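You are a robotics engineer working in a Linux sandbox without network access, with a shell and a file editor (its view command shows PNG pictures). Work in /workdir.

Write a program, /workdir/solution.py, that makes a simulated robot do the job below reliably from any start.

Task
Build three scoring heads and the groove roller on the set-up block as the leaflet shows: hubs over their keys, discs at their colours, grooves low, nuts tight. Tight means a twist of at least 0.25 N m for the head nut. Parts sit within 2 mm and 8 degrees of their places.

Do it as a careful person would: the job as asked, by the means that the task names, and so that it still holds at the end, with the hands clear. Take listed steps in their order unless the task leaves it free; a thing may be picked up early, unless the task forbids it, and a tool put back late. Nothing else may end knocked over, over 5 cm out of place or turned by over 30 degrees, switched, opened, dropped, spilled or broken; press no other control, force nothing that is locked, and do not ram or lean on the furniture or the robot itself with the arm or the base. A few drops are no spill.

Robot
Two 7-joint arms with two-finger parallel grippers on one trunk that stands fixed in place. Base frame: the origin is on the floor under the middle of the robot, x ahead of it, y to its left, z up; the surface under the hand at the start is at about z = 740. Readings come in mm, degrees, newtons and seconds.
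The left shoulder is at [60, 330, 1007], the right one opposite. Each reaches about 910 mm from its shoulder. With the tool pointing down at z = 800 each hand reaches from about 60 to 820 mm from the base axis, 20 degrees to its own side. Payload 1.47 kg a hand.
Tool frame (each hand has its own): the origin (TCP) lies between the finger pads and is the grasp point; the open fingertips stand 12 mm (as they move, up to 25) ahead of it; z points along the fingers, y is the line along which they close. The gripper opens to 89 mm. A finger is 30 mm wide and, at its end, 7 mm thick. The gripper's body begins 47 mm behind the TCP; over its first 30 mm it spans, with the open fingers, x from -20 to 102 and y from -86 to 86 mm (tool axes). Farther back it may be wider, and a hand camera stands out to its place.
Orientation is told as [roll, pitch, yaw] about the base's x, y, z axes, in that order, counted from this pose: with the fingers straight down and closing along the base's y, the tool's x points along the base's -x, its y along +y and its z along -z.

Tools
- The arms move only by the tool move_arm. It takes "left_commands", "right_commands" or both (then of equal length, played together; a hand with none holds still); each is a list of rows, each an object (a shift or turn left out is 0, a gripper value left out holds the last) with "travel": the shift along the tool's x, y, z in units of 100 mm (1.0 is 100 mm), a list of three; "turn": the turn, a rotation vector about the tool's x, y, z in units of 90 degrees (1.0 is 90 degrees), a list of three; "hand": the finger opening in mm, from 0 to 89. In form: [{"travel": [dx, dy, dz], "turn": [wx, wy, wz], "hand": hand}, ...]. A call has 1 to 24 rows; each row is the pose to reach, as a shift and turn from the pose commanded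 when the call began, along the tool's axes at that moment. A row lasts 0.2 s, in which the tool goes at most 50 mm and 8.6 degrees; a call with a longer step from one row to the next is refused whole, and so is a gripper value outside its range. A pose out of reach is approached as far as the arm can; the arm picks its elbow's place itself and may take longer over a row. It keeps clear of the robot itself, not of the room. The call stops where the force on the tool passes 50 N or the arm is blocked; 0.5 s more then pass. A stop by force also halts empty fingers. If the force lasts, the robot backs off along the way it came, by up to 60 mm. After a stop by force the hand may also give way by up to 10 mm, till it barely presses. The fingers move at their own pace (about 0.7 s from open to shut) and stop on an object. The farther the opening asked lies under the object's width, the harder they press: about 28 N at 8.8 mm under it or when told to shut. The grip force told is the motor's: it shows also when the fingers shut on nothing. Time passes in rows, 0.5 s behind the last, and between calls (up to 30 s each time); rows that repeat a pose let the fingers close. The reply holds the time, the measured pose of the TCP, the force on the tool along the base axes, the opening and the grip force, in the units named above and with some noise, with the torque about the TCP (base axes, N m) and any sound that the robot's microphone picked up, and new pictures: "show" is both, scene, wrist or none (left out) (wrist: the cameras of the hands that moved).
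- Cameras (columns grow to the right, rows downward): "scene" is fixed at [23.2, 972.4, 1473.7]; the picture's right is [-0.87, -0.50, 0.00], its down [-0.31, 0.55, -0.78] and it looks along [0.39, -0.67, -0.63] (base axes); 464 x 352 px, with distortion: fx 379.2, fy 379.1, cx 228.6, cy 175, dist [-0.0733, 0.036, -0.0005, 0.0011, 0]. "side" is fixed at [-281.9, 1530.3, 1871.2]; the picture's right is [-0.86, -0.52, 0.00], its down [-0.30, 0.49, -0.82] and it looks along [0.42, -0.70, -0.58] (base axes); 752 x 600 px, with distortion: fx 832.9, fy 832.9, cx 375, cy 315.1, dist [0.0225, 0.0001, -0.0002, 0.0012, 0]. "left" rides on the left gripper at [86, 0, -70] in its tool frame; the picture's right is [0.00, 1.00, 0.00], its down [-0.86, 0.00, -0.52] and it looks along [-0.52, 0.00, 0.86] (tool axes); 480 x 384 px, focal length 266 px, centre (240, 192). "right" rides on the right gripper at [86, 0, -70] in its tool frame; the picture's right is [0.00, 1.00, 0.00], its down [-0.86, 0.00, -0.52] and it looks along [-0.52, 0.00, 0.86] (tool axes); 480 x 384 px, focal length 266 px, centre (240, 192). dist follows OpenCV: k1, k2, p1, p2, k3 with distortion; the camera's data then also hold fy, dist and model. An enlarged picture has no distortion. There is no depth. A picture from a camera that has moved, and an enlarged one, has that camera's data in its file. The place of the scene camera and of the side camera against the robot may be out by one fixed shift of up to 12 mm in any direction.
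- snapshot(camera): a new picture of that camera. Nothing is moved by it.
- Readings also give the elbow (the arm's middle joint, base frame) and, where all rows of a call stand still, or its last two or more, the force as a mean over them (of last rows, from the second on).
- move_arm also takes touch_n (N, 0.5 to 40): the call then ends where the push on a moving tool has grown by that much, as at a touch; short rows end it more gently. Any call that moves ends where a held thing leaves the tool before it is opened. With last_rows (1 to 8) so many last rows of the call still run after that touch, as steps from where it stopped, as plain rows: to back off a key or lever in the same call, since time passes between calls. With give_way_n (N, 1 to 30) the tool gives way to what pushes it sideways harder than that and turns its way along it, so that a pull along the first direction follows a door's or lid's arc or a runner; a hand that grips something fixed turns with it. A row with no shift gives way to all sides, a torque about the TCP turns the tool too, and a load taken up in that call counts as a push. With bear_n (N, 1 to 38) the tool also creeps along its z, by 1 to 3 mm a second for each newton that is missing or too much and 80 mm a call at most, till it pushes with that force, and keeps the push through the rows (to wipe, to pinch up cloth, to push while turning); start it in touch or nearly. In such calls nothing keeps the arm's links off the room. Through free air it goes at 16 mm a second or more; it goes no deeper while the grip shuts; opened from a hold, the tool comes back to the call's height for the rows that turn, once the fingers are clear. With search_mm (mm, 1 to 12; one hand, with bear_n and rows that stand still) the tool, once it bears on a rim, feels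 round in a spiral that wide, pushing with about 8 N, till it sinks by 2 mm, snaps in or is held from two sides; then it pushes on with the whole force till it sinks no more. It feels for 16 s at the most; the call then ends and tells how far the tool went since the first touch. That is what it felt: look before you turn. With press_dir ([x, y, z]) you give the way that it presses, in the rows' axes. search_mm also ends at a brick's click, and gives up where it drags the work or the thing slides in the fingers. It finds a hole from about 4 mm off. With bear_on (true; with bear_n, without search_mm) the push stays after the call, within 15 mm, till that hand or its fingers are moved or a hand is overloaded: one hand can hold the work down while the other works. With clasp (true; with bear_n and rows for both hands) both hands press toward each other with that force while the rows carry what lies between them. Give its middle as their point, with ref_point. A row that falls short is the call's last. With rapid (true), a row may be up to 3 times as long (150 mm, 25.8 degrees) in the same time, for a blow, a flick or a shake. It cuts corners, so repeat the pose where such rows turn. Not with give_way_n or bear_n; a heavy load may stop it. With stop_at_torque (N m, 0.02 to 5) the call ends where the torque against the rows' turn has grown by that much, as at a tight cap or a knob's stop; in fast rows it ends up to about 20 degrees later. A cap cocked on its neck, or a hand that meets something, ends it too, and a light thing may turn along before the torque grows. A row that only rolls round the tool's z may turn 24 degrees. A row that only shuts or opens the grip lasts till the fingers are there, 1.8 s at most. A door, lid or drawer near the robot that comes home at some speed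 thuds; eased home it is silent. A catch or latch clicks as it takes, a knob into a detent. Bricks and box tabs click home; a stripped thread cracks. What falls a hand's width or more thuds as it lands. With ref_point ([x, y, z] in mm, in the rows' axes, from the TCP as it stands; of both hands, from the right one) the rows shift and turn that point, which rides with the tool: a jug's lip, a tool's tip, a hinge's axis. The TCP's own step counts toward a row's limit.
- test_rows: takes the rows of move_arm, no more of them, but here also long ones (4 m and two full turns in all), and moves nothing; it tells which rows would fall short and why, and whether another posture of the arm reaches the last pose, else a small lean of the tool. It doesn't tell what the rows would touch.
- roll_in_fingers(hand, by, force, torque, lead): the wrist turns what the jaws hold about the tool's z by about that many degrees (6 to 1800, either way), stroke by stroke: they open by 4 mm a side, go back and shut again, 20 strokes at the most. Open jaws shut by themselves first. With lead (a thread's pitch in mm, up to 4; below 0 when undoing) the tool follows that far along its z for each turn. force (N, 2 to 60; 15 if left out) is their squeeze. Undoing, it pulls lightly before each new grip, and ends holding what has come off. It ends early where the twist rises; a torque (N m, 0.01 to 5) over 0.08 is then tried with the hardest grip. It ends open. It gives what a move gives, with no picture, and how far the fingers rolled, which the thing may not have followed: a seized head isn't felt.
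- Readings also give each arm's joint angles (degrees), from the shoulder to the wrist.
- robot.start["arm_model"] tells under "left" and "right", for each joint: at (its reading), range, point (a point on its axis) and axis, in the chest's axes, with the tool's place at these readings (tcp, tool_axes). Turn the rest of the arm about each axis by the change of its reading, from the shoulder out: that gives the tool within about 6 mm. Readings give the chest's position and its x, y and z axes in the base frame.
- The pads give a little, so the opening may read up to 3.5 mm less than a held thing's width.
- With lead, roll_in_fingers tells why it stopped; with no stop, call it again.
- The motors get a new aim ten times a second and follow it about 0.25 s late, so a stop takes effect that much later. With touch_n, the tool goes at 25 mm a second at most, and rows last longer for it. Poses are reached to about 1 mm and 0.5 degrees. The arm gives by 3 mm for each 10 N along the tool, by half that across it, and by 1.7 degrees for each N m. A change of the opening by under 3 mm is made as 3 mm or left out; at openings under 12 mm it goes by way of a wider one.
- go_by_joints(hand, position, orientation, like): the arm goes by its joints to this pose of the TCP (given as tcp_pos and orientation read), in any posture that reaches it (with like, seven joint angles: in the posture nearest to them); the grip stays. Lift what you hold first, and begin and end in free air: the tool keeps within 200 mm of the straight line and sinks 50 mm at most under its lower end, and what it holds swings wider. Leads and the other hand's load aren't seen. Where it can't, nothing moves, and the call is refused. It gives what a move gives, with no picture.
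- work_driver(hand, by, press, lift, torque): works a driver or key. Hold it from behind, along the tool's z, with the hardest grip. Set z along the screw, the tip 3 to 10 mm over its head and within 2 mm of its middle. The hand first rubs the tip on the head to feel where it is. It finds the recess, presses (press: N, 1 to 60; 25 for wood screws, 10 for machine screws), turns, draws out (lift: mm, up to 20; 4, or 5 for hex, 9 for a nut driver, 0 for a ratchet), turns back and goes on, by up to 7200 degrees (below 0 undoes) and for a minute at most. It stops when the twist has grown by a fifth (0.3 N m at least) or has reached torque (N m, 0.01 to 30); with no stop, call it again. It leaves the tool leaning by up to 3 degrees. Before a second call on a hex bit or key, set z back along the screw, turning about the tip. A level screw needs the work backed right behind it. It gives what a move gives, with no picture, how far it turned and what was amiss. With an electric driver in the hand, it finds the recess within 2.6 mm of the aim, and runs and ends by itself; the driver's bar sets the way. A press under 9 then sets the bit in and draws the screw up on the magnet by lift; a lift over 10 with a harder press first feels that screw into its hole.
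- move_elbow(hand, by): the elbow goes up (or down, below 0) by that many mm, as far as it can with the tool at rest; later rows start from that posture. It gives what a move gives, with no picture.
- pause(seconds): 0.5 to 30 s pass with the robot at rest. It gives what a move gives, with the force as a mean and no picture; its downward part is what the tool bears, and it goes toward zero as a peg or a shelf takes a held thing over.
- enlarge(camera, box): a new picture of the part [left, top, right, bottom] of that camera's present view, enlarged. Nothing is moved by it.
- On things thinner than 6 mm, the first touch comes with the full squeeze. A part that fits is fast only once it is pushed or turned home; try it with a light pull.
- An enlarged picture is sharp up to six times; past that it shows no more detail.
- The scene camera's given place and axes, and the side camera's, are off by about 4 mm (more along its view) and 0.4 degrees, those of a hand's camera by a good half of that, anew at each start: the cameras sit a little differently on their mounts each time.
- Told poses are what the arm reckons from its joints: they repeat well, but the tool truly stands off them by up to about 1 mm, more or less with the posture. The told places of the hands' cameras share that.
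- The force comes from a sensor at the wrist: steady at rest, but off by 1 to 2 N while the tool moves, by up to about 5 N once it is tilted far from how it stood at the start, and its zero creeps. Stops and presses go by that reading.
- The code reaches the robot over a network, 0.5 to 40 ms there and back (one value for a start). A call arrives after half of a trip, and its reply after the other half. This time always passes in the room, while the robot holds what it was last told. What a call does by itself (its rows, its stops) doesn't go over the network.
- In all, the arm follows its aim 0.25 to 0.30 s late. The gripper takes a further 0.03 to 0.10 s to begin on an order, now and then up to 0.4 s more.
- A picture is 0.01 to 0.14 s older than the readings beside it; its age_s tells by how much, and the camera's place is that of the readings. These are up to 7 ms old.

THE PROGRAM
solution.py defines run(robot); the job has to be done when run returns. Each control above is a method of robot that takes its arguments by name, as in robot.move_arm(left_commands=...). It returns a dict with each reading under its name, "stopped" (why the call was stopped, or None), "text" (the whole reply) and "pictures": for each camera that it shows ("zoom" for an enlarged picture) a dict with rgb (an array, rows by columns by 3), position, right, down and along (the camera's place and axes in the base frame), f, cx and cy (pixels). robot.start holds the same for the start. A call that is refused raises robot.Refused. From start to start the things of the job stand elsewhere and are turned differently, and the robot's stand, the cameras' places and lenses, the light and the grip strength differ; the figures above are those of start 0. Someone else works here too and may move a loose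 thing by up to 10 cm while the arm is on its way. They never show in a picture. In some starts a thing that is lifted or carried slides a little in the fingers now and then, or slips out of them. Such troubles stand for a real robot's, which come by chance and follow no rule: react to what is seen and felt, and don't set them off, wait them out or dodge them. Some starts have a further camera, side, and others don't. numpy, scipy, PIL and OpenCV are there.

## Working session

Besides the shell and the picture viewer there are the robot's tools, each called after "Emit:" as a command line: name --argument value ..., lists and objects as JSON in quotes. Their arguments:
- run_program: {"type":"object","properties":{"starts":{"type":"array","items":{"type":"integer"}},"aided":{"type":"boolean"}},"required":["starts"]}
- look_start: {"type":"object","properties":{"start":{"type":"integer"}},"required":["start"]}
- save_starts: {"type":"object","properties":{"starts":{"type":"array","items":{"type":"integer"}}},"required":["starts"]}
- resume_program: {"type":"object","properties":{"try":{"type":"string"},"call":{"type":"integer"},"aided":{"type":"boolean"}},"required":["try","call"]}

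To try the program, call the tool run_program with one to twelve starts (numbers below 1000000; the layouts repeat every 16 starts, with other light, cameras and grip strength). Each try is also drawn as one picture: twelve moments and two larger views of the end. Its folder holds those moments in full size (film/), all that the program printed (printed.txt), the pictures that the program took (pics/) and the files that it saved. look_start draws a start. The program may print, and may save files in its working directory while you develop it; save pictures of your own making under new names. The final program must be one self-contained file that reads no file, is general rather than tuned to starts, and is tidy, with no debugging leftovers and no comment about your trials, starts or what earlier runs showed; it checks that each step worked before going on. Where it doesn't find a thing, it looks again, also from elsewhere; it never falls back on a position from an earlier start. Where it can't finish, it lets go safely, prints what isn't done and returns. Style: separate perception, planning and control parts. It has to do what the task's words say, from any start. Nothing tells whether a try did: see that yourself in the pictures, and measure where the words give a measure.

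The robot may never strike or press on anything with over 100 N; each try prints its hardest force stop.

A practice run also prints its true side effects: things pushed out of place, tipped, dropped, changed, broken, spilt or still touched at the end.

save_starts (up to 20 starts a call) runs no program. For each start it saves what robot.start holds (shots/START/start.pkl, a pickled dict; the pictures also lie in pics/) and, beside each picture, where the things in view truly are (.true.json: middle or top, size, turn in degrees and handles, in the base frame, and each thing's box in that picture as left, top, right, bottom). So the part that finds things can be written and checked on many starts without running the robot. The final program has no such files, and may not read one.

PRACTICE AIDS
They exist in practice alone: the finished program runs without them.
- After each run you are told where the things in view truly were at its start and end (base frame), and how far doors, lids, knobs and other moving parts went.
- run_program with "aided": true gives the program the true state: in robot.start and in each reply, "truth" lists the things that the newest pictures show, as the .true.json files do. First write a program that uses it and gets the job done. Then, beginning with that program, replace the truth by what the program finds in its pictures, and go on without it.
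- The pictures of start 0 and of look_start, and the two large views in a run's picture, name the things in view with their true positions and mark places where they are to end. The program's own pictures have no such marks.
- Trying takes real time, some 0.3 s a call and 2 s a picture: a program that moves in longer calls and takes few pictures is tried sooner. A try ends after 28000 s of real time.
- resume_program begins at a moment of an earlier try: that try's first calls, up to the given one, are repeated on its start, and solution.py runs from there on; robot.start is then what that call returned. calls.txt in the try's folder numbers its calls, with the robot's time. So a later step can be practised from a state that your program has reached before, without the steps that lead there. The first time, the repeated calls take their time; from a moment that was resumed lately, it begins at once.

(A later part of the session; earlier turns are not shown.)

```bash
cd /workdir; sed -n '/^ 388 /,/^ 406 /p' runs/017_start20/log.txt | cut -c1-200 | sed 's/  */ /g' | grep -v "~move"; echo; sed -n '/^ 442 /,/^ 447 /p' runs/017_start20/log.txt | cut -c1-200 | sed 's/  */ /g'; echo;  sed -n '/^ 321 /,/^ 327 /p' runs/017_start19/log.txt | cut -c1-200 | sed 's/  */ /g'; grep -h -A3 "rose to" runs/017*/log.txt | grep set_opening | cut -c1-150; grep -n "roll_in" runs/017_start20/calls.txt | cut -c1-200
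```

```text
 388 689.1 settle left [597.0 118.7 808.9 0.3 0.9 93.5] = None miss[-0.209 -0.628 0.344 -0.091 -0.028 0.083]
 389 690.8 lower left 7.34 1.50 5 = 2.64 pose[597.1 117.8 804.5 0.0 0.9 93.6] F[0.000 0.100 -0.100] M-0.02 open50.3
 389 690.8 >tighten left red-peg
 390 754.9 ~roll_in_fingers fingers rolled: 1020.0 | strokes: 7
 391 756.8 ~roll_in_fingers fingers rolled: 0.0 | strokes: 0 | stopped: the grip shut on nothing
 391 756.8 >let_go left [596.5 119.0 780.7]
 392 758.5 set_opening left 62.80 = None pose[597.5 119.7 806.2 -0.2 -0.1 -26.5] F[0.200 0.200 -0.800] M-0.01 open63.2
 394 759.6 sight left nut [596.5 119.0 780.7] [0.000 0.000 1.000] 4 = (V133, fit[596.5 118.9 782.6] lean0.0 q0.71) 
 394 759.6 note nut[596.5 119.0 780.7] V133 fit[596.5 118.9 782.6] lean0.0 q0.71 = None 
 394 759.6 plan_carry nut[596.5 118.9 782.6] ([596.5 119.0 780.7]) (0) red-peg = carry c0.0 nut[596.5 118.9 782.6] hold[0.0 0.0 16.3] ax[0.000 0.000 -1.000] yaw94 -> [596.5 119.0 780.7] yaw94 
 398 765.3 sight left nut [596.5 118.9 782.6] [0.000 0.000 1.000] 12 = (V135, fit[596.7 119.6 781.8] lean0.0 q0.80) 
 398 765.3 note nut[596.5 118.9 782.6] V135 fit[596.7 119.6 781.8] lean0.0 q0.80 = None 
 399 766.6 settle left [596.7 119.6 814.6 0.0 0.0 93.5] = None miss[0.480 -0.261 -0.137 0.100 -0.100 0.083]
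 400 768.3 lower left 16.36 3 4 = -0.74 pose[597.0 119.3 797.4 0.1 -0.2 93.6] F[0.300 0.200 -0.600] M-0.01 open63.2
 401 768.3 sight left nut [596.7 119.6 781.8] [0.000 0.000 1.000] 4 = (V136, fit[596.6 120.1 781.4] ax[-0.002 -0.013 1.000] lean0.8 q0.83) 
 401 768.3 note nut[596.7 119.6 781.8] V136 fit[596.6 120.1 781.4] ax[-0.002 -0.013 1.000] lean0.8 q0.83 = None 
 401 768.3 >tighten left red-peg
 402 804.8 ~roll_in_fingers fingers rolled: 444.0 | strokes: 5 | stopped: the twist at the wrist rose to the torque asked for
 402 804.8 >let_go left [596.5 119.0 780.7]
 403 805.9 set_opening left 62.80 = None pose[597.7 120.5 796.6 0.6 0.2 62.4] F[0.300 0.000 -0.800] M-0.01 open64.0
 405 807.0 sight left nut [596.5 119.0 780.7] [0.000 0.000 1.000] 4 = (V137, fit[596.5 119.1 780.7] lean0.0 q0.84) 
 405 807.0 note nut[596.5 119.0 780.7] V137 fit[596.5 119.1 780.7] lean0.0 q0.84 = None 
 405 807.0 >fit nut blue-peg
 405 807.0 plan_carry nut[595.8 -268.7 764.7] ([596.6 25.2 780.6]) (0) blue-peg = None 
 405 807.0 >bring_nearer nut[595.8 -268.7 764.7] blue-peg
 405 807.0 plan_carry nut[595.8 -268.7 764.7] ([523.0 -123.0 747.7], [523.0 -75.0 747.7], [508.0 -168.0 747.7], [502.0 -33.0 747.7]) (0, -8, -15, 10) = carry c0.0 nut[595.8 -268.7 764.7] hold[0.0
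 405 807.0 plan_carry nut[595.8 -268.7 764.7] ([523.0 -123.0 747.7], [523.0 -75.0 747.7], [508.0 -168.0 747.7], [502.0 -33.0 747.7]) (0, -8, -15, 10) = carry c3.9 nut[595.8 -268.7 764.7] hold[-8.
 405 807.0 >pick right carry c0.0 nut[595.8 -268.7 764.7] hold[0.0 0.0 16.3] ax[0.000 0.000 -1.000] yaw-308 -> [523.0 -123.0 747.7] yaw-311
 411 821.0 sight right nut [595.8 -268.7 764.7] [0.000 0.000 1.000] 12 = (V139, fit[595.8 -268.2 763.8] ax[-0.009 -0.015 1.000] lean1.0 q0.86) 
 411 821.0 note nut[595.8 -268.7 764.7] V139 fit[595.8 -268.2 763.8] ax[-0.009 -0.015 1.000] lean1.0 q0.86 = None 
 412 822.2 settle right [595.4 -268.8 797.5 0.0 0.0 -308.5] = None miss[0.523 0.164 -0.049 0.000 0.100 0.384]
 413 823.9 lower right 16.45 3 4 = -0.35 pose[596.3 -268.4 780.7 0.0 0.1 -308.1] F[0.4 -1.3 -0.5] M0.00 open62.8
 414 823.9 sight right nut [595.4 -268.8 764.7] [0.000 0.000 1.000] 4 = (V140, fit[595.2 -269.1 765.4] lean0.0 q0.88) 
 414 823.9 note nut[595.4 -268.8 764.7] V140 fit[595.2 -269.1 765.4] lean0.0 q0.88 = None 
 415 825.3 set_opening right 40.80 = None pose[596.5 -268.4 780.9 0.0 0.1 -308.1] F[0.7 -1.4 -0.2] M0.01 open50.3
 416 826.4 lower right -8 4 20 = 0.20 pose[595.7 -269.2 789.1 0.0 0.1 -308.2] F[0.4 -1.3 -1.5] M0.00 open50.3
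 416 826.4 >set_down right [523.0 -123.0 747.7] -310.92
 419 832.8 sight right nut [524.0 -122.5 757.5] [-0.000 0.000 1.000] = (V141, fit[524.2 -123.2 757.5] lean0.0 q0.79) 
 419 832.8 measure_hold right = True hold[1.0 -0.6 16.0] ax[0.002 0.000 -1.000]
 421 834.7 settle right [523.2 -121.8 770.7 0.0 0.1 -310.9] = None miss[0.589 0.471 -0.709 -0.000 0.000 0.117]
 422 836.4 lower right 16 1.50 3 = 9.80 pose[524.1 -121.3 763.8 0.0 0.1 -310.8] F[0.9 -1.2 -0.5] M-0.01 open50.3
 422 836.4 >let_go right [523.9 -122.5 747.7]
 423 837.7 set_opening right 62.80 = None pose[524.1 -121.3 763.8 0.0 0.1 -310.8] F[0.6 -1.3 -0.4] M0.00 open62.8
 425 838.8 sight right nut [523.9 -122.5 747.7] [0.000 0.000 1.000] 4 = (V142, fit[524.4 -121.8 746.9] ax[-0.009 -0.011 1.000] lean0.8 q0.84) 
 425 838.8 note nut[523.9 -122.5 747.7] V142 fit[524.4 -121.8 746.9] ax[-0.009 -0.011 1.000] lean0.8 q0.84 = None 
 425 838.8 plan_carry nut[524.0 -122.2 747.7] ([596.6 25.2 780.6]) (0) blue-peg = carry c0.0 nut[524.0 -122.2 747.7] hold[0.0 0.0 16.3] ax[0.000 0.000 -1.000] yaw86 -> [596.6 25.2 780.6] yaw85 
 425 838.8 >pick left carry c0.0 nut[524.0 -122.2 747.7] hold[0.0 0.0 16.3] ax[0.000 0.000 -1.000] yaw86 -> [596.6 25.2 780.6] yaw85
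 431 852.5 sight left nut [524.0 -122.2 747.7] [0.000 0.000 1.000] 12 = (V144, fit[523.0 -121.4 746.6] lean0.0 q0.85) 
 431 852.5 note nut[524.0 -122.2 747.7] V144 fit[523.0 -121.4 746.6] lean0.0 q0.85 = None 
 433 854.6 settle left [522.9 -122.3 780.5 0.0 0.0 85.7] = None miss[0.159 -0.235 0.151 0.100 0.200 0.074]
 434 856.3 lower left 16.65 3 4 = 0.05 pose[522.9 -122.8 764.1 0.1 0.2 85.8] F[0.500 0.500 -0.500] M0.00 open64.0
 435 856.3 sight left nut [522.9 -122.3 747.7] [0.000 0.000 1.000] 4 = (V145, fit[523.0 -121.5 747.2] lean0.0 q0.80) 
 435 856.3 note nut[522.9 -122.3 747.7] V145 fit[523.0 -121.5 747.2] lean0.0 q0.80 = None 
 436 857.7 set_opening left 40.80 = None pose[522.9 -122.9 764.3 0.0 0.2 85.8] F[0.700 0.500 0.000] M0.00 open50.7
 437 858.8 lower left -8 4 20 = -0.10 pose[522.6 -122.4 772.2 0.1 0.2 85.8] F[0.5 0.1 -1.2] M-0.02 open50.7
 437 858.8 >slide_on left blue-peg 85.39
 440 865.8 sight left nut [597.7 25.1 798.6] [-0.004 -0.003 1.000] = (V146, fit[597.4 26.3 797.3] ax[0.003 -0.017 1.000] lean1.0 q0.77) 
 440 865.8 measure_hold left = True hold[-2.0 0.5 17.7] ax[0.017 -0.008 -1.000]
 441 866.7 settle left [596.8 23.5 809.3 -0.4 1.0 85.4] = None miss[0.032 -0.191 0.102 0.148 0.225 -0.187]
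 442 868.2 lower left 7.10 1.50 5 = 0.90 pose[596.4 23.2 803.2 -0.1 1.1 85.2] F[0.100 0.900 0.300] M-0.01 open50.3
 442 868.2 >tighten left blue-peg
 443 930.9 ~roll_in_fingers fingers rolled: 1020.0 | strokes: 7
 444 933.5 ~roll_in_fingers fingers rolled: 0.0 | strokes: 0 | stopped: the jaws are shut, and hold nothing
 444 933.5 >let_go left [596.6 25.2 780.6]
 445 935.2 set_opening left 62.80 = None pose[597.0 26.9 807.3 -0.1 -0.5 -34.8] F[0.600 0.200 -0.900] M0.00 open62.4
 447 936.3 sight left nut [596.6 25.2 780.6] [0.000 0.000 1.000] 4 = (V147, fit[596.3 25.1 782.9] lean0.0 q0.73) 
 447 936.3 note nut[596.6 25.2 780.6] V147 fit[596.3 25.1 782.9] lean0.0 q0.73 = None 
 447 936.3 plan_carry nut[596.3 25.1 782.9] ([596.6 25.2 780.6]) (0) blue-peg = carry c0.0 nut[596.3 25.1 782.9] hold[0.0 0.0 16.3] ax[0.000 0.000 -1.000] yaw85 -> [596.6 25.2 780.6] yaw85 
 451 942.2 sight left nut [596.3 25.1 782.9] [0.000 0.000 1.000] 12 = (V149, fit[596.5 25.6 781.5] lean0.0 q0.82) 
 451 942.2 note nut[596.3 25.1 782.9] V149 fit[596.5 25.6 781.5] lean0.0 q0.82 = None 
 455 946.2 settle left [596.5 25.6 814.3 0.0 0.0 85.4] = None miss[0.445 -0.732 0.213 0.300 -0.200 -0.087]
 456 947.9 lower left 16.71 3 4 = -0.19 pose[596.5 25.3 797.6 0.3 -0.2 85.3] F[0.200 0.300 -0.800] M0.00 open62.4
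 457 947.9 sight left nut [596.5 25.6 781.5] [0.000 0.000 1.000] 4 = (V150, fit[596.5 26.4 781.7] ax[-0.001 -0.013 1.000] lean0.7 q0.81) 
 457 947.9 note nut[596.5 25.6 781.5] V150 fit[596.5 26.4 781.7] ax[-0.001 -0.013 1.000] lean0.7 q0.81 = None 
 457 947.9 >tighten left blue-peg
 458 985.6 ~roll_in_fingers fingers rolled: 434.0 | strokes: 5 | stopped: the twist at the wrist rose to the torque asked for
 458 985.6 >let_go left [596.6 25.2 780.6]
 459 986.9 set_opening left 62.80 = None pose[597.7 26.2 796.4 -0.1 -0.7 50.0] F[0.600 0.400 -0.800] M-0.01 open62.8
 461 988.0 sight left nut [596.6 25.2 780.6] [0.000 0.000 1.000] 4 = (V151, fit[596.3 24.9 780.8] lean0.0 q0.82) 
 461 988.0 note nut[596.6 25.2 780.6] V151 fit[596.3 24.9 780.8] lean0.0 q0.82 = None 
 461 988.0 >fit sleeve tall-peg
 461 988.0 plan_carry sleeve[673.7 -70.1 805.7] ([690.5 72.2 819.8]) (0, -8, -15, 10) tall-peg = carry c1.1 sleeve[673.7 -70.1 805.7] hold[-0.9 0.0 -1.2] ax[-0.139 0.000 -0.990] yaw2 -> [690.5 72.
 461 988.0 >pick left carry c1.1 sleeve[673.7 -70.1 805.7] hold[-0.9 0.0 -1.2] ax[-0.139 0.000 -0.990] yaw2 -> [690.5 72.2 819.8] yaw3
 464 991.3 sight left sleeve [673.7 -70.1 805.7] [0.000 0.000 1.000] 12 = (V153, fit[672.0 -71.8 804.6] ax[0.014 0.004 1.000] lean0.8 q0.77) 
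 464 991.3 note sleeve[673.7 -70.1 805.7] V153 fit[672.0 -71.8 804.6] ax[0.014 0.004 1.000] lean0.8 q0.77 = None 
 465 992.6 settle left [670.4 -71.8 842.4 0.0 -8.0 1.9] = None miss[0.105 0.325 0.183 0.000 0.000 0.110]
 466 995.7 lower left 38.18 3 4 = -0.22 pose[670.4 -71.3 804.2 0.0 -8.0 2.0] F[0.800 0.400 -0.700] M-0.02 open43.7
 467 995.7 sight left sleeve [671.1 -71.8 805.7] [0.000 0.000 1.000] 4 = (V154, fit[672.5 -71.6 804.8] ax[-0.009 0.004 1.000] lean0.6 q0.73) 
 467 995.7 note sleeve[671.1 -71.8 805.7] V154 fit[672.5 -71.6 804.8] ax[-0.009 0.004 1.000] lean0.6 q0.73 = None 
 468 997.1 set_opening left 21.40 = None pose[670.3 -71.3 804.2 0.1 -8.0 2.0] F[0.600 0.900 -0.500] M-0.01 open30.8
 469 998.1 lower left -8 4 20 = 0.30 pose[670.2 -71.8 812.5 0.0 -8.0 2.0] F[0.8 0.7 -2.4] M-0.02 open30.8
 469 998.1 >slide_on left tall-peg 2.75
 472 1004.0 sight left sleeve [690.9 72.4 880.7] [-0.002 -0.000 1.000] = (V155, fit[692.5 71.8 879.7] ax[-0.008 0.004 1.000] lean0.5 q0.65) 
 472 1004.0 measure_hold left = True hold[-2.1 -0.7 -0.2] ax[-0.133 0.004 -0.991]
 476 1007.7 settle left [688.4 72.8 873.3 0.2 -7.6 2.8] = None miss[-0.324 0.400 0.143 0.051 0.028 0.246]
 478 1016.3 lower left 56.14 1.50 5 = 1.04 pose[689.2 73.0 818.3 0.1 -7.8 3.0] F[4.1 -1.8 -0.3] M-0.01 open30.8
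 478 1016.3 >let_go left [690.5 72.2 819.8]
 479 1018.1 set_opening left 43.40 = None pose[689.2 73.1 818.3 0.1 -7.8 3.0] F[1.000 0.400 -0.700] M-0.01 open43.7
 481 1019.6 sight left sleeve [690.5 72.2 819.8] [0.000 0.000 1.000] 4 = (V156, fit[691.3 72.4 818.6] ax[-0.011 -0.002 1.000] lean0.6 q0.69) 
 481 1019.6 note sleeve[690.5 72.2 819.8] V156 fit[691.3 72.4 818.6] ax[-0.011 -0.002 1.000] lean0.6 q0.69 = None 
 481 1019.6 >fit roller tall-peg
 481 1019.6 plan_carry roller[692.7 -181.8 779.7] ([690.5 72.2 805.8]) (0, -8, -15, 10) tall-peg = None 
 481 1019.6 >bring_nearer roller[692.7 -181.8 779.7] tall-peg
 481 1019.6 plan_carry roller[692.7 -181.8 779.7] ([517.0 -60.0 779.7], [514.0 -105.0 779.7], [514.0 -153.0 779.7], [493.0 -21.0 779.7]) (0, -8, -15, 10) = carry c0.0 roller[692.7 -181.8 779.7] ho
 481 1019.6 plan_carry roller[692.7 -181.8 779.7] ([517.0 -60.0 779.7], [514.0 -105.0 779.7], [514.0 -153.0 779.7], [493.0 -21.0 779.7]) (0, -8, -15, 10) = carry c4.1 roller[692.7 -181.8 779.7] ho
 481 1019.6 >pick right carry c0.0 roller[692.7 -181.8 779.7] hold[0.0 0.0 -8.5] ax[0.000 0.000 -1.000] yaw-307 -> [517.0 -60.0 779.7] yaw-304
 486 1032.7 sight right roller [692.7 -181.8 779.7] [0.000 0.000 1.000] 12 = (V158, fit[692.5 -182.1 779.5] lean0.0 q0.63) 
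 486 1032.7 note roller[692.7 -181.8 779.7] V158 fit[692.5 -182.1 779.5] lean0.0 q0.63 = None 
 487 1034.0 settle right [692.4 -182.2 809.3 0.0 0.0 -306.8] = None miss[0.008 -0.205 0.540 -0.100 -0.200 0.025]
 488 1037.1 lower right 38.54 3 4 = -0.46 pose[692.7 -182.2 770.8 -0.1 -0.2 -306.8] F[0.5 -1.1 -0.7] M-0.01 open78.8
 489 1037.1 sight right roller [692.4 -182.2 779.7] [0.000 0.000 1.000] 4 = (V159, fit[692.3 -182.0 779.8] lean0.0 q0.65) 
 489 1037.1 note roller[692.4 -182.2 779.7] V159 fit[692.3 -182.0 779.8] lean0.0 q0.65 = None 
 490 1038.5 set_opening right 56.60 = None pose[692.5 -181.9 770.9 0.0 -0.2 -306.8] F[-0.700 0.100 -0.400] M-0.02 open66.3
 491 1039.5 lower right -8 4 20 = -2.80 pose[692.4 -183.1 776.1 0.0 -0.1 -306.8] F[0.5 -1.2 -8.8] M-0.01 open66.3
 491 1039.5 >set_down right [517.0 -60.0 779.7] -304.43
 494 1046.7 sight right roller [517.5 -59.1 792.0] [-0.004 0.001 1.000] = (V160, fit[517.5 -60.4 792.7] ax[-0.000 0.017 1.000] lean1.0 q0.79) 
 494 1046.7 measure_hold right = True hold[1.1 -0.7 -9.6] ax[-0.019 0.006 -1.000]
 495 1047.7 settle right [517.1 -58.5 777.1 0.4 -1.1 -304.4] = None miss[-0.236 0.228 0.551 0.029 -0.105 -0.371]
 496 1049.6 lower right 16 1.50 3 = 9.80 pose[517.3 -58.3 771.5 0.3 -1.2 -304.8] F[0.4 -0.9 -6.7] M0.00 open66.3
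 496 1049.6 >let_go right [517.1 -59.8 779.7]
 497 1050.9 set_opening right 78.60 = None pose[516.3 -58.9 771.2 0.3 -1.2 -304.8] F[0.5 -1.3 -0.9] M-0.01 open78.0
 499 1052.4 sight right roller [517.1 -59.8 779.7] [0.000 0.000 1.000] 4 = (V161, fit[518.3 -58.3 779.7] lean0.0 q0.62) 
 499 1052.4 note roller[517.1 -59.8 779.7] V161 fit[518.3 -58.3 779.7] lean0.0 q0.62 = None 
 499 1052.4 plan_carry roller[518.3 -58.3 779.7] ([690.5 72.2 805.8]) (0, -8, -15, 10) tall-peg = carry c0.0 roller[518.3 -58.3 779.7] hold[0.0 0.0 -8.5] ax[0.000 0.000 -1.000] yaw5 -> [690.5 72.2 
 499 1052.4 >pick left carry c0.0 roller[518.3 -58.3 779.7] hold[0.0 0.0 -8.5] ax[0.000 0.000 -1.000] yaw5 -> [690.5 72.2 805.8] yaw3
 504 1065.3 sight left roller [518.3 -58.3 779.7] [0.000 0.000 1.000] 12 = (V163, fit[517.2 -57.7 779.4] lean0.0 q0.68) 
 504 1065.3 note roller[518.3 -58.3 779.7] V163 fit[517.2 -57.7 779.4] lean0.0 q0.68 = None 
 507 1068.3 settle left [517.0 -57.7 809.3 0.0 0.0 4.7] = None miss[0.214 0.529 0.740 0.000 0.000 -0.309]
 508 1071.5 lower left 38.74 3 4 = -0.46 pose[516.8 -57.3 770.8 0.1 0.0 4.4] F[0.500 0.400 -0.800] M-0.01 open78.4
 509 1071.5 sight left roller [517.0 -57.7 779.7] [0.000 0.000 1.000] 4 = (V164, fit[516.9 -57.9 779.3] lean0.0 q0.61) 
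 509 1071.5 note roller[517.0 -57.7 779.7] V164 fit[516.9 -57.9 779.3] lean0.0 q0.61 = None 
 510 1072.8 set_opening left 56.60 = None pose[516.9 -57.0 770.9 0.0 0.0 4.4] F[1.2 -0.7 -0.8] M-0.04 open66.7
 511 1073.8 lower left -8 4 20 = -2.30 pose[516.4 -57.6 776.6 0.1 0.1 4.4] F[0.6 0.0 -8.9] M0.00 open66.7
 511 1073.8 >slide_on left tall-peg 2.75
 514 1081.5 sight left roller [690.5 73.8 870.5] [0.001 0.005 1.000] = (V165, fit[689.9 73.3 870.9] ax[0.014 0.012 1.000] lean1.0 q0.69) 
 514 1081.5 measure_hold left = True hold[1.0 -0.5 -9.3] ax[-0.013 0.006 -1.000]
 516 1083.4 settle left [691.7 72.8 852.5 0.3 -0.7 2.8] = None miss[-0.165 0.284 0.632 -0.047 0.223 0.246]
 517 1086.4 lower left 58.64 1.50 5 = 44.54 pose[691.2 72.9 839.0 0.3 -0.5 3.0] F[-0.1 0.0 -7.0] M0.00 open66.7
 519 1093.4 lower left 44.54 1.50 10 = 4.14 pose[691.6 73.2 798.6 0.1 -0.5 3.0] F[-3.6 1.7 -1.0] M-0.01 open66.7
 521 1097.1 sight left roller [690.7 71.8 861.5] [0.004 0.001 1.000] = (V166, fit[690.1 71.9 861.8] ax[-0.009 -0.001 1.000] lean0.5 q0.69) 
 521 1097.1 measure_hold left = True hold[1.6 -0.4 -9.6] ax[0.000 0.004 -1.000]
< truncated lines 142-261 >
...rs rolled: 417.0 | strokes: 5 | stopped: the twist at the wrist rose to the torque asked for
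 353 748.0 >let_go left [496.8 218.8 781.3]
 354 749.5 set_opening left 62.80 = None pose[496.4 220.2 799.2 1.1 0.1 129.0] F[0.1 -1.2 0.0] M0.00 open62.9
 356 750.6 sight left nut [496.8 218.8 781.3] [0.000 0.000 1.000] 4 = (V117, fit[496.7 219.3 780.9] lean0.0 q0.77) 
 356 750.6 note nut[496.8 218.8 781.3] V117 fit[496.7 219.3 780.9] lean0.0 q0.77 = None 
 356 750.6 >fit nut blue-peg
 356 750.6 plan_carry nut[487.0 -155.9 765.4] ([496.7 125.1 781.5]) (0) blue-peg = carry c0.0 nut[487.0 -155.9 765.4] hold[0.0 0.0 16.3] ax[0.000 0.000 -1.000] yaw91 -> [496.7 125.1 781.5] yaw90 
 356 750.6 >pick left carry c0.0 nut[487.0 -155.9 765.4] hold[0.0 0.0 16.3] ax[0.000 0.000 -1.000] yaw91 -> [496.7 125.1 781.5] yaw90
 359 754.4 sight left nut [487.0 -155.9 765.4] [0.000 0.000 1.000] 12 = (V119, fit[488.5 -158.1 764.4] ax[-0.004 -0.017 1.000] lean1.0 q0.82) 
 359 754.4 note nut[487.0 -155.9 765.4] V119 fit[488.5 -158.1 764.4] ax[-0.004 -0.017 1.000] lean1.0 q0.82 = None 
 360 755.8 settle left [488.5 -158.8 798.2 0.0 0.0 91.3] = None miss[0.381 -0.179 0.300 -0.100 0.000 -0.020]
 361 757.5 lower left 16.80 3 4 = -0.70 pose[488.2 -158.6 781.0 -0.1 0.0 91.3] F[0.200 -0.900 -0.100] M0.01 open62.9
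 362 757.5 sight left nut [488.5 -158.8 765.4] [0.000 0.000 1.000] 4 = (V120, fit[488.8 -158.9 765.9] lean0.0 q0.88) 
 362 757.5 note nut[488.5 -158.8 765.4] V120 fit[488.8 -158.9 765.9] lean0.0 q0.88 = None 
 363 759.0 set_opening left 40.80 = None pose[488.4 -158.8 782.3 -0.1 0.0 91.3] F[0.200 -1.000 -0.200] M0.00 open50.7
 364 760.8 lower left -8 4 20 = 0.40 pose[489.2 -158.0 790.7 -0.1 0.0 91.3] F[0.100 -1.000 -0.800] M0.01 open50.7
 364 760.8 >slide_on left blue-peg 89.88
 367 771.2 sight left nut [496.0 124.6 797.9] [-0.000 -0.002 1.000] = (V121, fit[496.2 125.2 796.3] ax[-0.001 -0.018 1.000] lean1.0 q0.78) 
 367 771.2 measure_hold left = True hold[-0.9 -0.2 17.2] ax[0.016 0.001 -1.000]
 371 775.2 settle left [496.5 124.5 809.7 0.0 0.9 89.9] = None miss[-0.942 -0.436 0.685 -0.341 -0.035 0.019]
 372 777.2 ~move_arm stopped in row 6 (left hand): TOUCH, as far along as the tool got
 372 777.2 lower left 7.69 1.50 5 = 0.89 pose[495.9 124.8 803.6 -0.2 0.9 89.9] F[0.500 -0.800 0.400] M0.00 open50.7
 372 777.2 >tighten left blue-peg
 373 838.9 ~roll_in_fingers fingers rolled: 1030.0 | strokes: 7
 374 885.9 ~roll_in_fingers fingers rolled: 417.0 | strokes: 5 | stopped: the twist at the wrist rose to the torque asked for
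 374 885.9 >let_go left [496.7 125.1 781.5]
 375 887.3 set_opening left 62.80 = None pose[496.2 125.0 799.3 -0.8 0.0 119.1] F[-0.1 -1.1 -0.1] M0.02 open62.9
 377 888.5 sight left nut [496.7 125.1 781.5] [0.000 0.000 1.000] 4 = (V122, fit[496.7 125.4 780.8] ax[0.005 -0.013 1.000] lean0.8 q0.83) 
 377 888.5 note nut[496.7 125.1 781.5] V122 fit[496.7 125.4 780.8] ax[0.005 -0.013 1.000] lean0.8 q0.83 = None 
 377 888.5 >fit sleeve tall-peg
 377 888.5 plan_carry sleeve[602.3 -224.9 806.4] ([590.9 171.9 820.4]) (0, -8, -15, 10) tall-peg = carry c3.3 sleeve[602.3 -224.9 806.4] hold[-1.4 0.0 0.2] ax[-0.259 0.000 -0.966] yaw-26 -> [590.9
 377 888.5 >pick left carry c3.3 sleeve[602.3 -224.9 806.4] hold[-1.4 0.0 0.2] ax[-0.259 0.000 -0.966] yaw-26 -> [590.9 171.9 820.4] yaw8
 381 894.9 sight left sleeve [602.3 -224.9 806.4] [0.000 0.000 1.000] 12 = (V124, fit[602.9 -230.5 806.6] ax[0.010 -0.003 1.000] lean0.6 q0.75) 
 381 894.9 note sleeve[602.3 -224.9 806.4] V124 fit[602.9 -230.5 806.6] ax[0.010 -0.003 1.000] lean0.6 q0.75 = None 
 383 897.5 settle left [601.9 -230.0 844.2 0.0 -15.0 -25.7] = None miss[-0.200 0.100 0.404 0.100 -0.100 0.050]
 384 900.7 lower left 38.40 3 4 = -0.20 pose[601.6 -231.1 806.0 0.2 -14.8 -25.7] F[-0.1 -1.3 0.0] M0.05 open42.8
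 385 900.7 sight left sleeve [603.1 -230.6 806.4] [0.000 0.000 1.000] 4 = (V125, fit[603.9 -230.6 806.5] ax[-0.006 0.003 1.000] lean0.4 q0.67) 
 385 900.7 note sleeve[603.1 -230.6 806.4] V125 fit[603.9 -230.6 806.5] ax[-0.006 0.003 1.000] lean0.4 q0.67 = None 
 386 902.4 set_opening left 21.40 = None pose[601.4 -231.8 807.2 -0.1 -15.0 -25.7] F[-0.7 -0.9 1.2] M0.04 open30.8
 387 903.6 lower left -8 4 20 = -1.30 pose[601.7 -231.6 813.9 0.1 -15.0 -25.7] F[-0.2 -0.7 -2.0] M0.03 open30.8
 387 903.6 >slide_on left tall-peg 8.43
 391 915.7 sight left sleeve [590.4 171.9 881.2] [-0.001 0.003 1.000] = (V126, fit[588.3 171.4 880.4] ax[0.017 0.005 1.000] lean1.0 q0.67) 
 391 915.7 measure_hold left = True hold[0.108 -0.238 0.433] ax[-0.273 -0.001 -0.962]
 395 919.8 settle left [590.8 172.2 874.9 -0.0 -15.8 8.4] = None miss[0.062 0.723 0.142 0.044 0.023 0.167]
 397 928.6 lower left 56.14 1.50 5 = 1.54 pose[591.7 172.3 820.4 0.0 -15.8 8.6] F[-0.2 -0.5 1.3] M0.05 open30.8
 397 928.6 >let_go left [590.9 171.9 820.4]
 398 930.0 set_opening left 43.40 = None pose[591.1 172.2 818.9 0.0 -15.8 8.1] F[-0.300 -0.700 0.100] M0.03 open43.5
 400 931.6 sight left sleeve [590.9 171.9 820.4] [0.000 0.000 1.000] 4 = (V127, fit[591.7 171.9 819.8] ax[-0.011 -0.001 1.000] lean0.6 q0.73) 
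 400 931.6 note sleeve[590.9 171.9 820.4] V127 fit[591.7 171.9 819.8] ax[-0.011 -0.001 1.000] lean0.6 q0.73 = None 
 400 931.6 >fit roller tall-peg
 400 931.6 plan_carry roller[615.0 12.9 780.4] ([590.9 171.9 806.4]) (0, -8, -15, 10) tall-peg = carry c0.0 roller[615.0 12.9 780.4] hold[0.0 0.0 -8.5] ax[0.000 0.000 -1.000] yaw10 -> [590.9 171.9
 400 931.6 >pick left carry c0.0 roller[615.0 12.9 780.4] hold[0.0 0.0 -8.5] ax[0.000 0.000 -1.000] yaw10 -> [590.9 171.9 806.4] yaw8
 403 934.7 sight left roller [615.0 12.9 780.4] [0.000 0.000 1.000] 12 = (V129, fit[615.7 7.3 780.6] lean0.0 q0.64) 
 403 934.7 note roller[615.0 12.9 780.4] V129 fit[615.7 7.3 780.6] lean0.0 q0.64 = None 
 404 936.1 settle left [615.8 7.4 809.9 0.0 0.0 10.3] = None miss[-0.342 -0.266 0.088 -0.400 -0.100 -0.066]
 405 939.3 lower left 38.09 3 4 = -0.11 pose[615.7 7.2 771.8 -0.4 -0.1 10.2] F[0.100 -1.000 -0.200] M0.00 open78.5
 406 939.3 sight left roller [615.8 7.4 780.4] [0.000 0.000 1.000] 4 = (V130, fit[616.0 7.5 780.5] lean0.0 q0.64) 
 406 939.3 note roller[615.8 7.4 780.4] V130 fit[616.0 7.5 780.5] lean0.0 q0.64 = None 
 407 940.8 set_opening left 56.60 = None pose[615.8 7.4 772.0 -0.3 -0.1 10.2] F[1.8 -1.4 0.1] M-0.03 open66.9
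 408 941.8 lower left -8 4 20 = -3.20 pose[615.0 7.8 776.8 -0.3 0.0 10.2] F[-0.1 -1.1 -7.8] M0.00 open66.9
 408 941.8 >slide_on left tall-peg 8.43
 411 948.6 sight left roller [591.5 172.1 872.1] [-0.001 -0.002 1.000] = (V131, fit[590.3 171.4 872.2] ax[-0.001 -0.002 1.000] lean0.1 q0.66) 
 411 948.6 measure_hold left = True hold[0.7 -0.5 -8.7] ax[-0.002 -0.000 -1.000]
 415 952.6 settle left [591.6 172.5 853.8 -0.0 -0.1 8.4] = None miss[0.533 -0.324 -0.052 0.100 0.000 -0.133]
 417 961.9 ~move_arm stopped in row 19 (left hand): TOUCH, as far along as the tool got
 417 961.9 lower left 57.95 1.50 5 = 3.75 pose[591.8 172.2 799.5 0.1 0.0 8.2] F[-0.1 -1.1 -5.9] M0.01 open66.9
 418 963.0 lower left 3.75 1.50 10 = 3.65 pose[591.9 172.3 799.4 -0.1 0.0 8.2] F[-2.7 0.0 -0.1] M0.00 open66.9
 420 966.8 sight left roller [590.9 171.1 862.2] [0.002 -0.001 1.000] = (V132, fit[590.4 170.9 861.7] ax[0.002 -0.001 1.000] lean0.1 q0.68) 
 420 966.8 measure_hold left = True hold[1.2 -0.6 -8.2] ax[-0.002 -0.000 -1.000]
 424 970.9 settle left [592.1 172.7 854.2 -0.0 -0.1 8.4] = None miss[-0.554 -0.488 0.353 -0.200 -0.400 -0.133]
 426 980.0 ~move_arm stopped in row 19 (left hand): TOUCH, as far along as the tool got
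 426 980.0 lower left 58.35 1.50 5 = 3.25 pose[591.8 172.2 799.5 -0.3 -0.5 8.2] F[-0.1 -1.3 -6.0] M0.02 open66.9
 426 980.0 >let_go left [590.9 171.9 806.4]
 427 981.4 set_opening left 78.60 = None pose[591.7 172.2 799.4 -0.2 -0.5 8.2] F[0.1 -1.2 0.0] M0.01 open78.5
 429 983.0 sight left roller [590.9 171.9 806.4] [0.000 0.000 1.000] 4 = (V133, fit[591.4 171.8 807.1] lean0.0 q0.48) 
 429 983.0 note roller[590.9 171.9 806.4] V133 fit[591.4 171.8 807.1] lean0.0 q0.48 = None 
 429 983.0 >fit collar tall-peg
 429 983.0 plan_carry collar[686.8 -165.1 753.1] ([590.9 171.9 819.1]) (0, -8, -15, 10) tall-peg = None 
 429 983.0 >bring_nearer collar[686.8 -165.1 753.1] tall-peg
 429 983.0 plan_carry collar[686.8 -165.1 753.1] ([604.0 18.0 753.1], [604.0 -30.0 753.1], [592.0 -75.0 753.1], [451.0 39.0 753.1]) (0, -8, -15, 10) = carry c0.0 collar[686.8 -165.1 753.1] hold[0
 429 983.0 plan_carry collar[686.8 -165.1 753.1] ([604.0 18.0 753.1], [604.0 -30.0 753.1], [592.0 -75.0 753.1], [451.0 39.0 753.1]) (0, -8, -15, 10) = carry c3.2 collar[686.8 -165.1 753.1] hold[-
 429 983.0 >calibrate_right 
 439 1006.1 ~move_elbow right hand out of reach, approached as far as the arm can: row 1
 444 1017.1 solve_mount ((part, V134, [684.2 -163.7 756.2]), (part, V135, [690.0 -163.8 756.5]), (part, V136, [690.1 -169.1 756.8]), (part, V137, [684.2 -169.5 755.9])) {} = ([-1.8 1.1 4.3 -0.1 -0.
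 444 1017.1 solve_mount ((part, V134, [684.2 -163.7 756.2]), (part, V135, [690.0 -163.8 756.5]), (part, V136, [690.1 -169.1 756.8]), (part, V137, [684.2 -169.5 755.9])) {part:753.07} = ([-1.8 1.0 4
 444 1017.1 >pick right carry c0.0 collar[687.0 -166.6 753.1] hold[0.0 0.0 13.6] ax[0.000 0.000 -1.000] yaw-295 -> [604.0 18.0 753.1] yaw-297
 448 1026.9 sight right collar [687.0 -166.6 753.1] [0.000 0.000 1.000] 12 = (V141, fit[687.2 -166.6 753.3] lean0.0 q0.91) 
 448 1026.9 note collar[687.0 -166.6 753.1] V141 fit[687.2 -166.6 753.3] lean0.0 q0.91 = None 
 449 1028.3 settle right [687.3 -166.5 787.2 0.0 0.0 -295.3] = None miss[0.192 -0.326 0.128 -0.100 -0.200 0.155]
 450 1030.3 lower right 20.63 3 4 = 0.43 pose[688.0 -166.5 767.1 -0.1 -0.2 -295.1] F[0.200 0.300 0.300] M-0.01 open54.0
 451 1030.3 sight right collar [687.3 -166.5 753.1] [0.000 0.000 1.000] 4 = (V142, fit[687.1 -167.0 753.6] lean0.0 q0.93) 
 451 1030.3 note collar[687.3 -166.5 753.1] V142 fit[687.1 -167.0 753.6] lean0.0 q0.93 = None 
 452 1032.2 set_opening right 32 = None pose[688.0 -166.4 766.9 0.0 -0.1 -295.3] F[0.100 0.100 0.200] M-0.02 open41.6
 453 1033.2 lower right -8 4 20 = 1.00 pose[687.9 -166.2 775.9 0.0 -0.1 -295.3] F[0.100 0.200 -0.200] M-0.03 open41.6
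 453 1033.2 >set_down right [604.0 18.0 753.1] -297.39
 456 1039.6 sight right collar [604.1 17.7 761.8] [0.000 0.000 1.000] = (V143, fit[604.0 17.6 762.4] lean0.0 q0.89) 
 456 1039.6 measure_hold right = True hold[0.5 0.1 13.4] ax[-0.003 -0.000 -1.000]
 457 1040.7 settle right [604.3 18.4 773.4 -0.0 -0.2 -297.4] = None miss[0.211 -0.487 0.071 0.000 0.000 -0.308]
 458 1042.6 ~move_arm stopped in row 7 (right hand): TOUCH, as far along as the tool got
 458 1042.6 lower right 16 1.50 3 = 9.40 pose[604.7 18.7 766.9 0.0 -0.2 -297.7] F[0.300 0.400 0.600] M-0.02 open41.6
 458 1042.6 >let_go right [604.4 18.3 753.1]
 459 1044.0 set_opening right 54 = None pose[604.7 18.7 766.9 0.0 -0.2 -297.7] F[0.100 0.400 0.200] M-0.02 open54.0
 461 1045.4 sight right collar [604.4 18.3 753.1] [0.000 0.000 1.000] 4 = (V144, fit[604.2 18.5 753.4] lean0.0 q0.90) 
 461 1045.4 note collar[604.4 18.3 753.1] V144 fit[604.2 18.5 753.4] lean0.0 q0.90 = None 
 461 1045.4 plan_carry collar[604.3 18.7 753.1] ([590.9 171.9 819.1]) (0, -8, -15, 10) tall-peg = carry c0.0 collar[604.3 18.7 753.1] hold[0.0 0.0 13.6] ax[0.000 0.000 -1.000] yaw10 -> [590.9 171.9
 461 1045.4 >pick left carry c0.0 collar[604.3 18.7 753.1] hold[0.0 0.0 13.6] ax[0.000 0.000 -1.000] yaw10 -> [590.9 171.9 819.1] yaw8
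 466 1058.4 sight left collar [604.3 18.7 753.1] [0.000 0.000 1.000] 12 = (V146, fit[604.6 16.4 753.1] lean0.0 q0.84) 
 466 1058.4 note collar[604.3 18.7 753.1] V146 fit[604.6 16.4 753.1] lean0.0 q0.84 = None 
 467 1059.8 settle left [604.6 16.4 787.2 0.0 0.0 10.2] = None miss[-0.523 0.240 -0.072 0.000 0.100 -0.048]
 468 1061.8 lower left 20.43 3 4 = 0.13 pose[603.8 16.3 766.8 0.0 0.1 10.2] F[0.100 -0.900 0.100] M0.01 open53.6
 469 1061.8 sight left collar [604.6 16.4 753.1] [0.000 0.000 1.000] 4 = (V147, fit[604.5 16.6 753.6] lean0.0 q0.89) 
 469 1061.8 note collar[604.6 16.4 753.1] V147 fit[604.5 16.6 753.6] lean0.0 q0.89 = None 
 470 1063.5 set_opening left 32 = None pose[603.8 16.3 766.9 0.1 0.1 10.2] F[0.400 -0.900 0.200] M0.01 open42.0
 471 1064.5 lower left -8 4 20 = -0.50 pose[604.5 17.0 774.4 0.0 0.1 10.2] F[0.100 -1.000 -0.900] M0.01 open42.0
 471 1064.5 >slide_on left tall-peg 8.43
 474 1070.9 sight left collar [590.3 171.7 842.8] [0.003 0.002 1.000] = (V148, fit[589.5 171.3 842.9] ax[0.003 0.002 1.000] lean0.2 q0.84) 
 474 1070.9 measure_hold left = True hold[-0.5 -0.3 13.6] ax[0.002 -0.000 -1.000]
 478 1075.0 settle left [590.4 172.2 848.7 -0.0 0.1 8.4] = None miss[-0.068 -0.353 0.421 -0.100 0.200 -0.233]
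 479 1078.4 ~move_arm stopped in row 13 (left hand): TOUCH, as far along as the tool got
 479 1078.4 lower left 18.42 1.50 5 = 2.82 pose[591.1 171.9 833.5 0.0 0.3 8.2] F[0.200 -0.900 0.400] M0.01 open42.0
 479 1078.4 >let_go left [590.9 171.9 819.1]
 480 1079.8 set_opening left 54 = None pose[591.1 171.9 833.5 0.0 0.3 8.2] F[0.200 -1.000 0.200] M0.01 open54.0
 482 1081.2 sight left collar [590.9 171.9 819.1] [0.000 0.000 1.000] 4 = (V149, fit[591.6 171.7 819.6] lean0.0 q0.83) 
 482 1081.2 note collar[590.9 171.9 819.1] V149 fit[591.6 171.7 819.6] lean0.0 q0.83 = None 
 483 1085.1 end
 318  559.5   set_opening left 62.80 = None pose[547.3 313.5 800.0 -0.1 0.6 137.8] F[-0.100 0.200 -0.300] M0.00 open62.8
 337  693.3   set_opening left 62.80 = None pose[547.2 219.5 798.8 -0.7 0.1 125.5] F[0.200 -0.100 0.100] M0.00 open62.8
 356  827.6   set_opening left 62.80 = None pose[547.3 126.2 798.4 0.9 0.1 121.8] F[0.200 -0.200 -0.300] M0.00 open62.8
 334  609.9   set_opening left 62.80 = None pose[497.0 313.2 797.6 -0.1 0.3 169.8] F[0.100 -0.900 0.300] M0.01 open62.9
 354  749.5   set_opening left 62.80 = None pose[496.4 220.2 799.2 1.1 0.1 129.0] F[0.1 -1.2 0.0] M0.00 open62.9
 375  887.3   set_opening left 62.80 = None pose[496.2 125.0 799.3 -0.8 0.0 119.1] F[-0.1 -1.1 -0.1] M0.02 open62.9
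 323  573.2   set_opening left 62.80 = None pose[596.8 213.1 797.7 -0.9 -0.7 133.4] F[0.000 0.100 -0.400] M-0.01 open62.8
 403  805.9   set_opening left 62.80 = None pose[597.7 120.5 796.6 0.6 0.2 62.4] F[0.300 0.000 -0.800] M-0.01 open64.0
 459  986.9   set_opening left 62.80 = None pose[597.7 26.2 796.4 -0.1 -0.7 50.0] F[0.600 0.400 -0.800] M-0.01 open62.8
 348  570.1   set_opening left 62.80 = None pose[546.9 213.9 798.8 0.8 0.6 125.2] F[-0.600 -0.400 -0.600] M0.02 open64.0
 370  709.3   set_opening left 62.80 = None pose[546.7 119.7 799.2 -0.6 -0.8 122.9] F[-0.800 -0.200 -0.400] M0.03 open62.9
 421  901.2   set_opening left 62.80 = None pose[547.0 25.8 799.3 -0.6 -0.4 110.2] F[-1.3 -0.3 0.2] M0.02 open62.9
321:321 525.6 s roll_in_fingers
322:322 571.9 s roll_in_fingers
390:390 754.9 s roll_in_fingers
391:391 756.8 s roll_in_fingers
402:402 804.8 s roll_in_fingers
443:443 930.9 s roll_in_fingers
444:444 933.5 s roll_in_fingers
458:458 985.6 s roll_in_fingers
```

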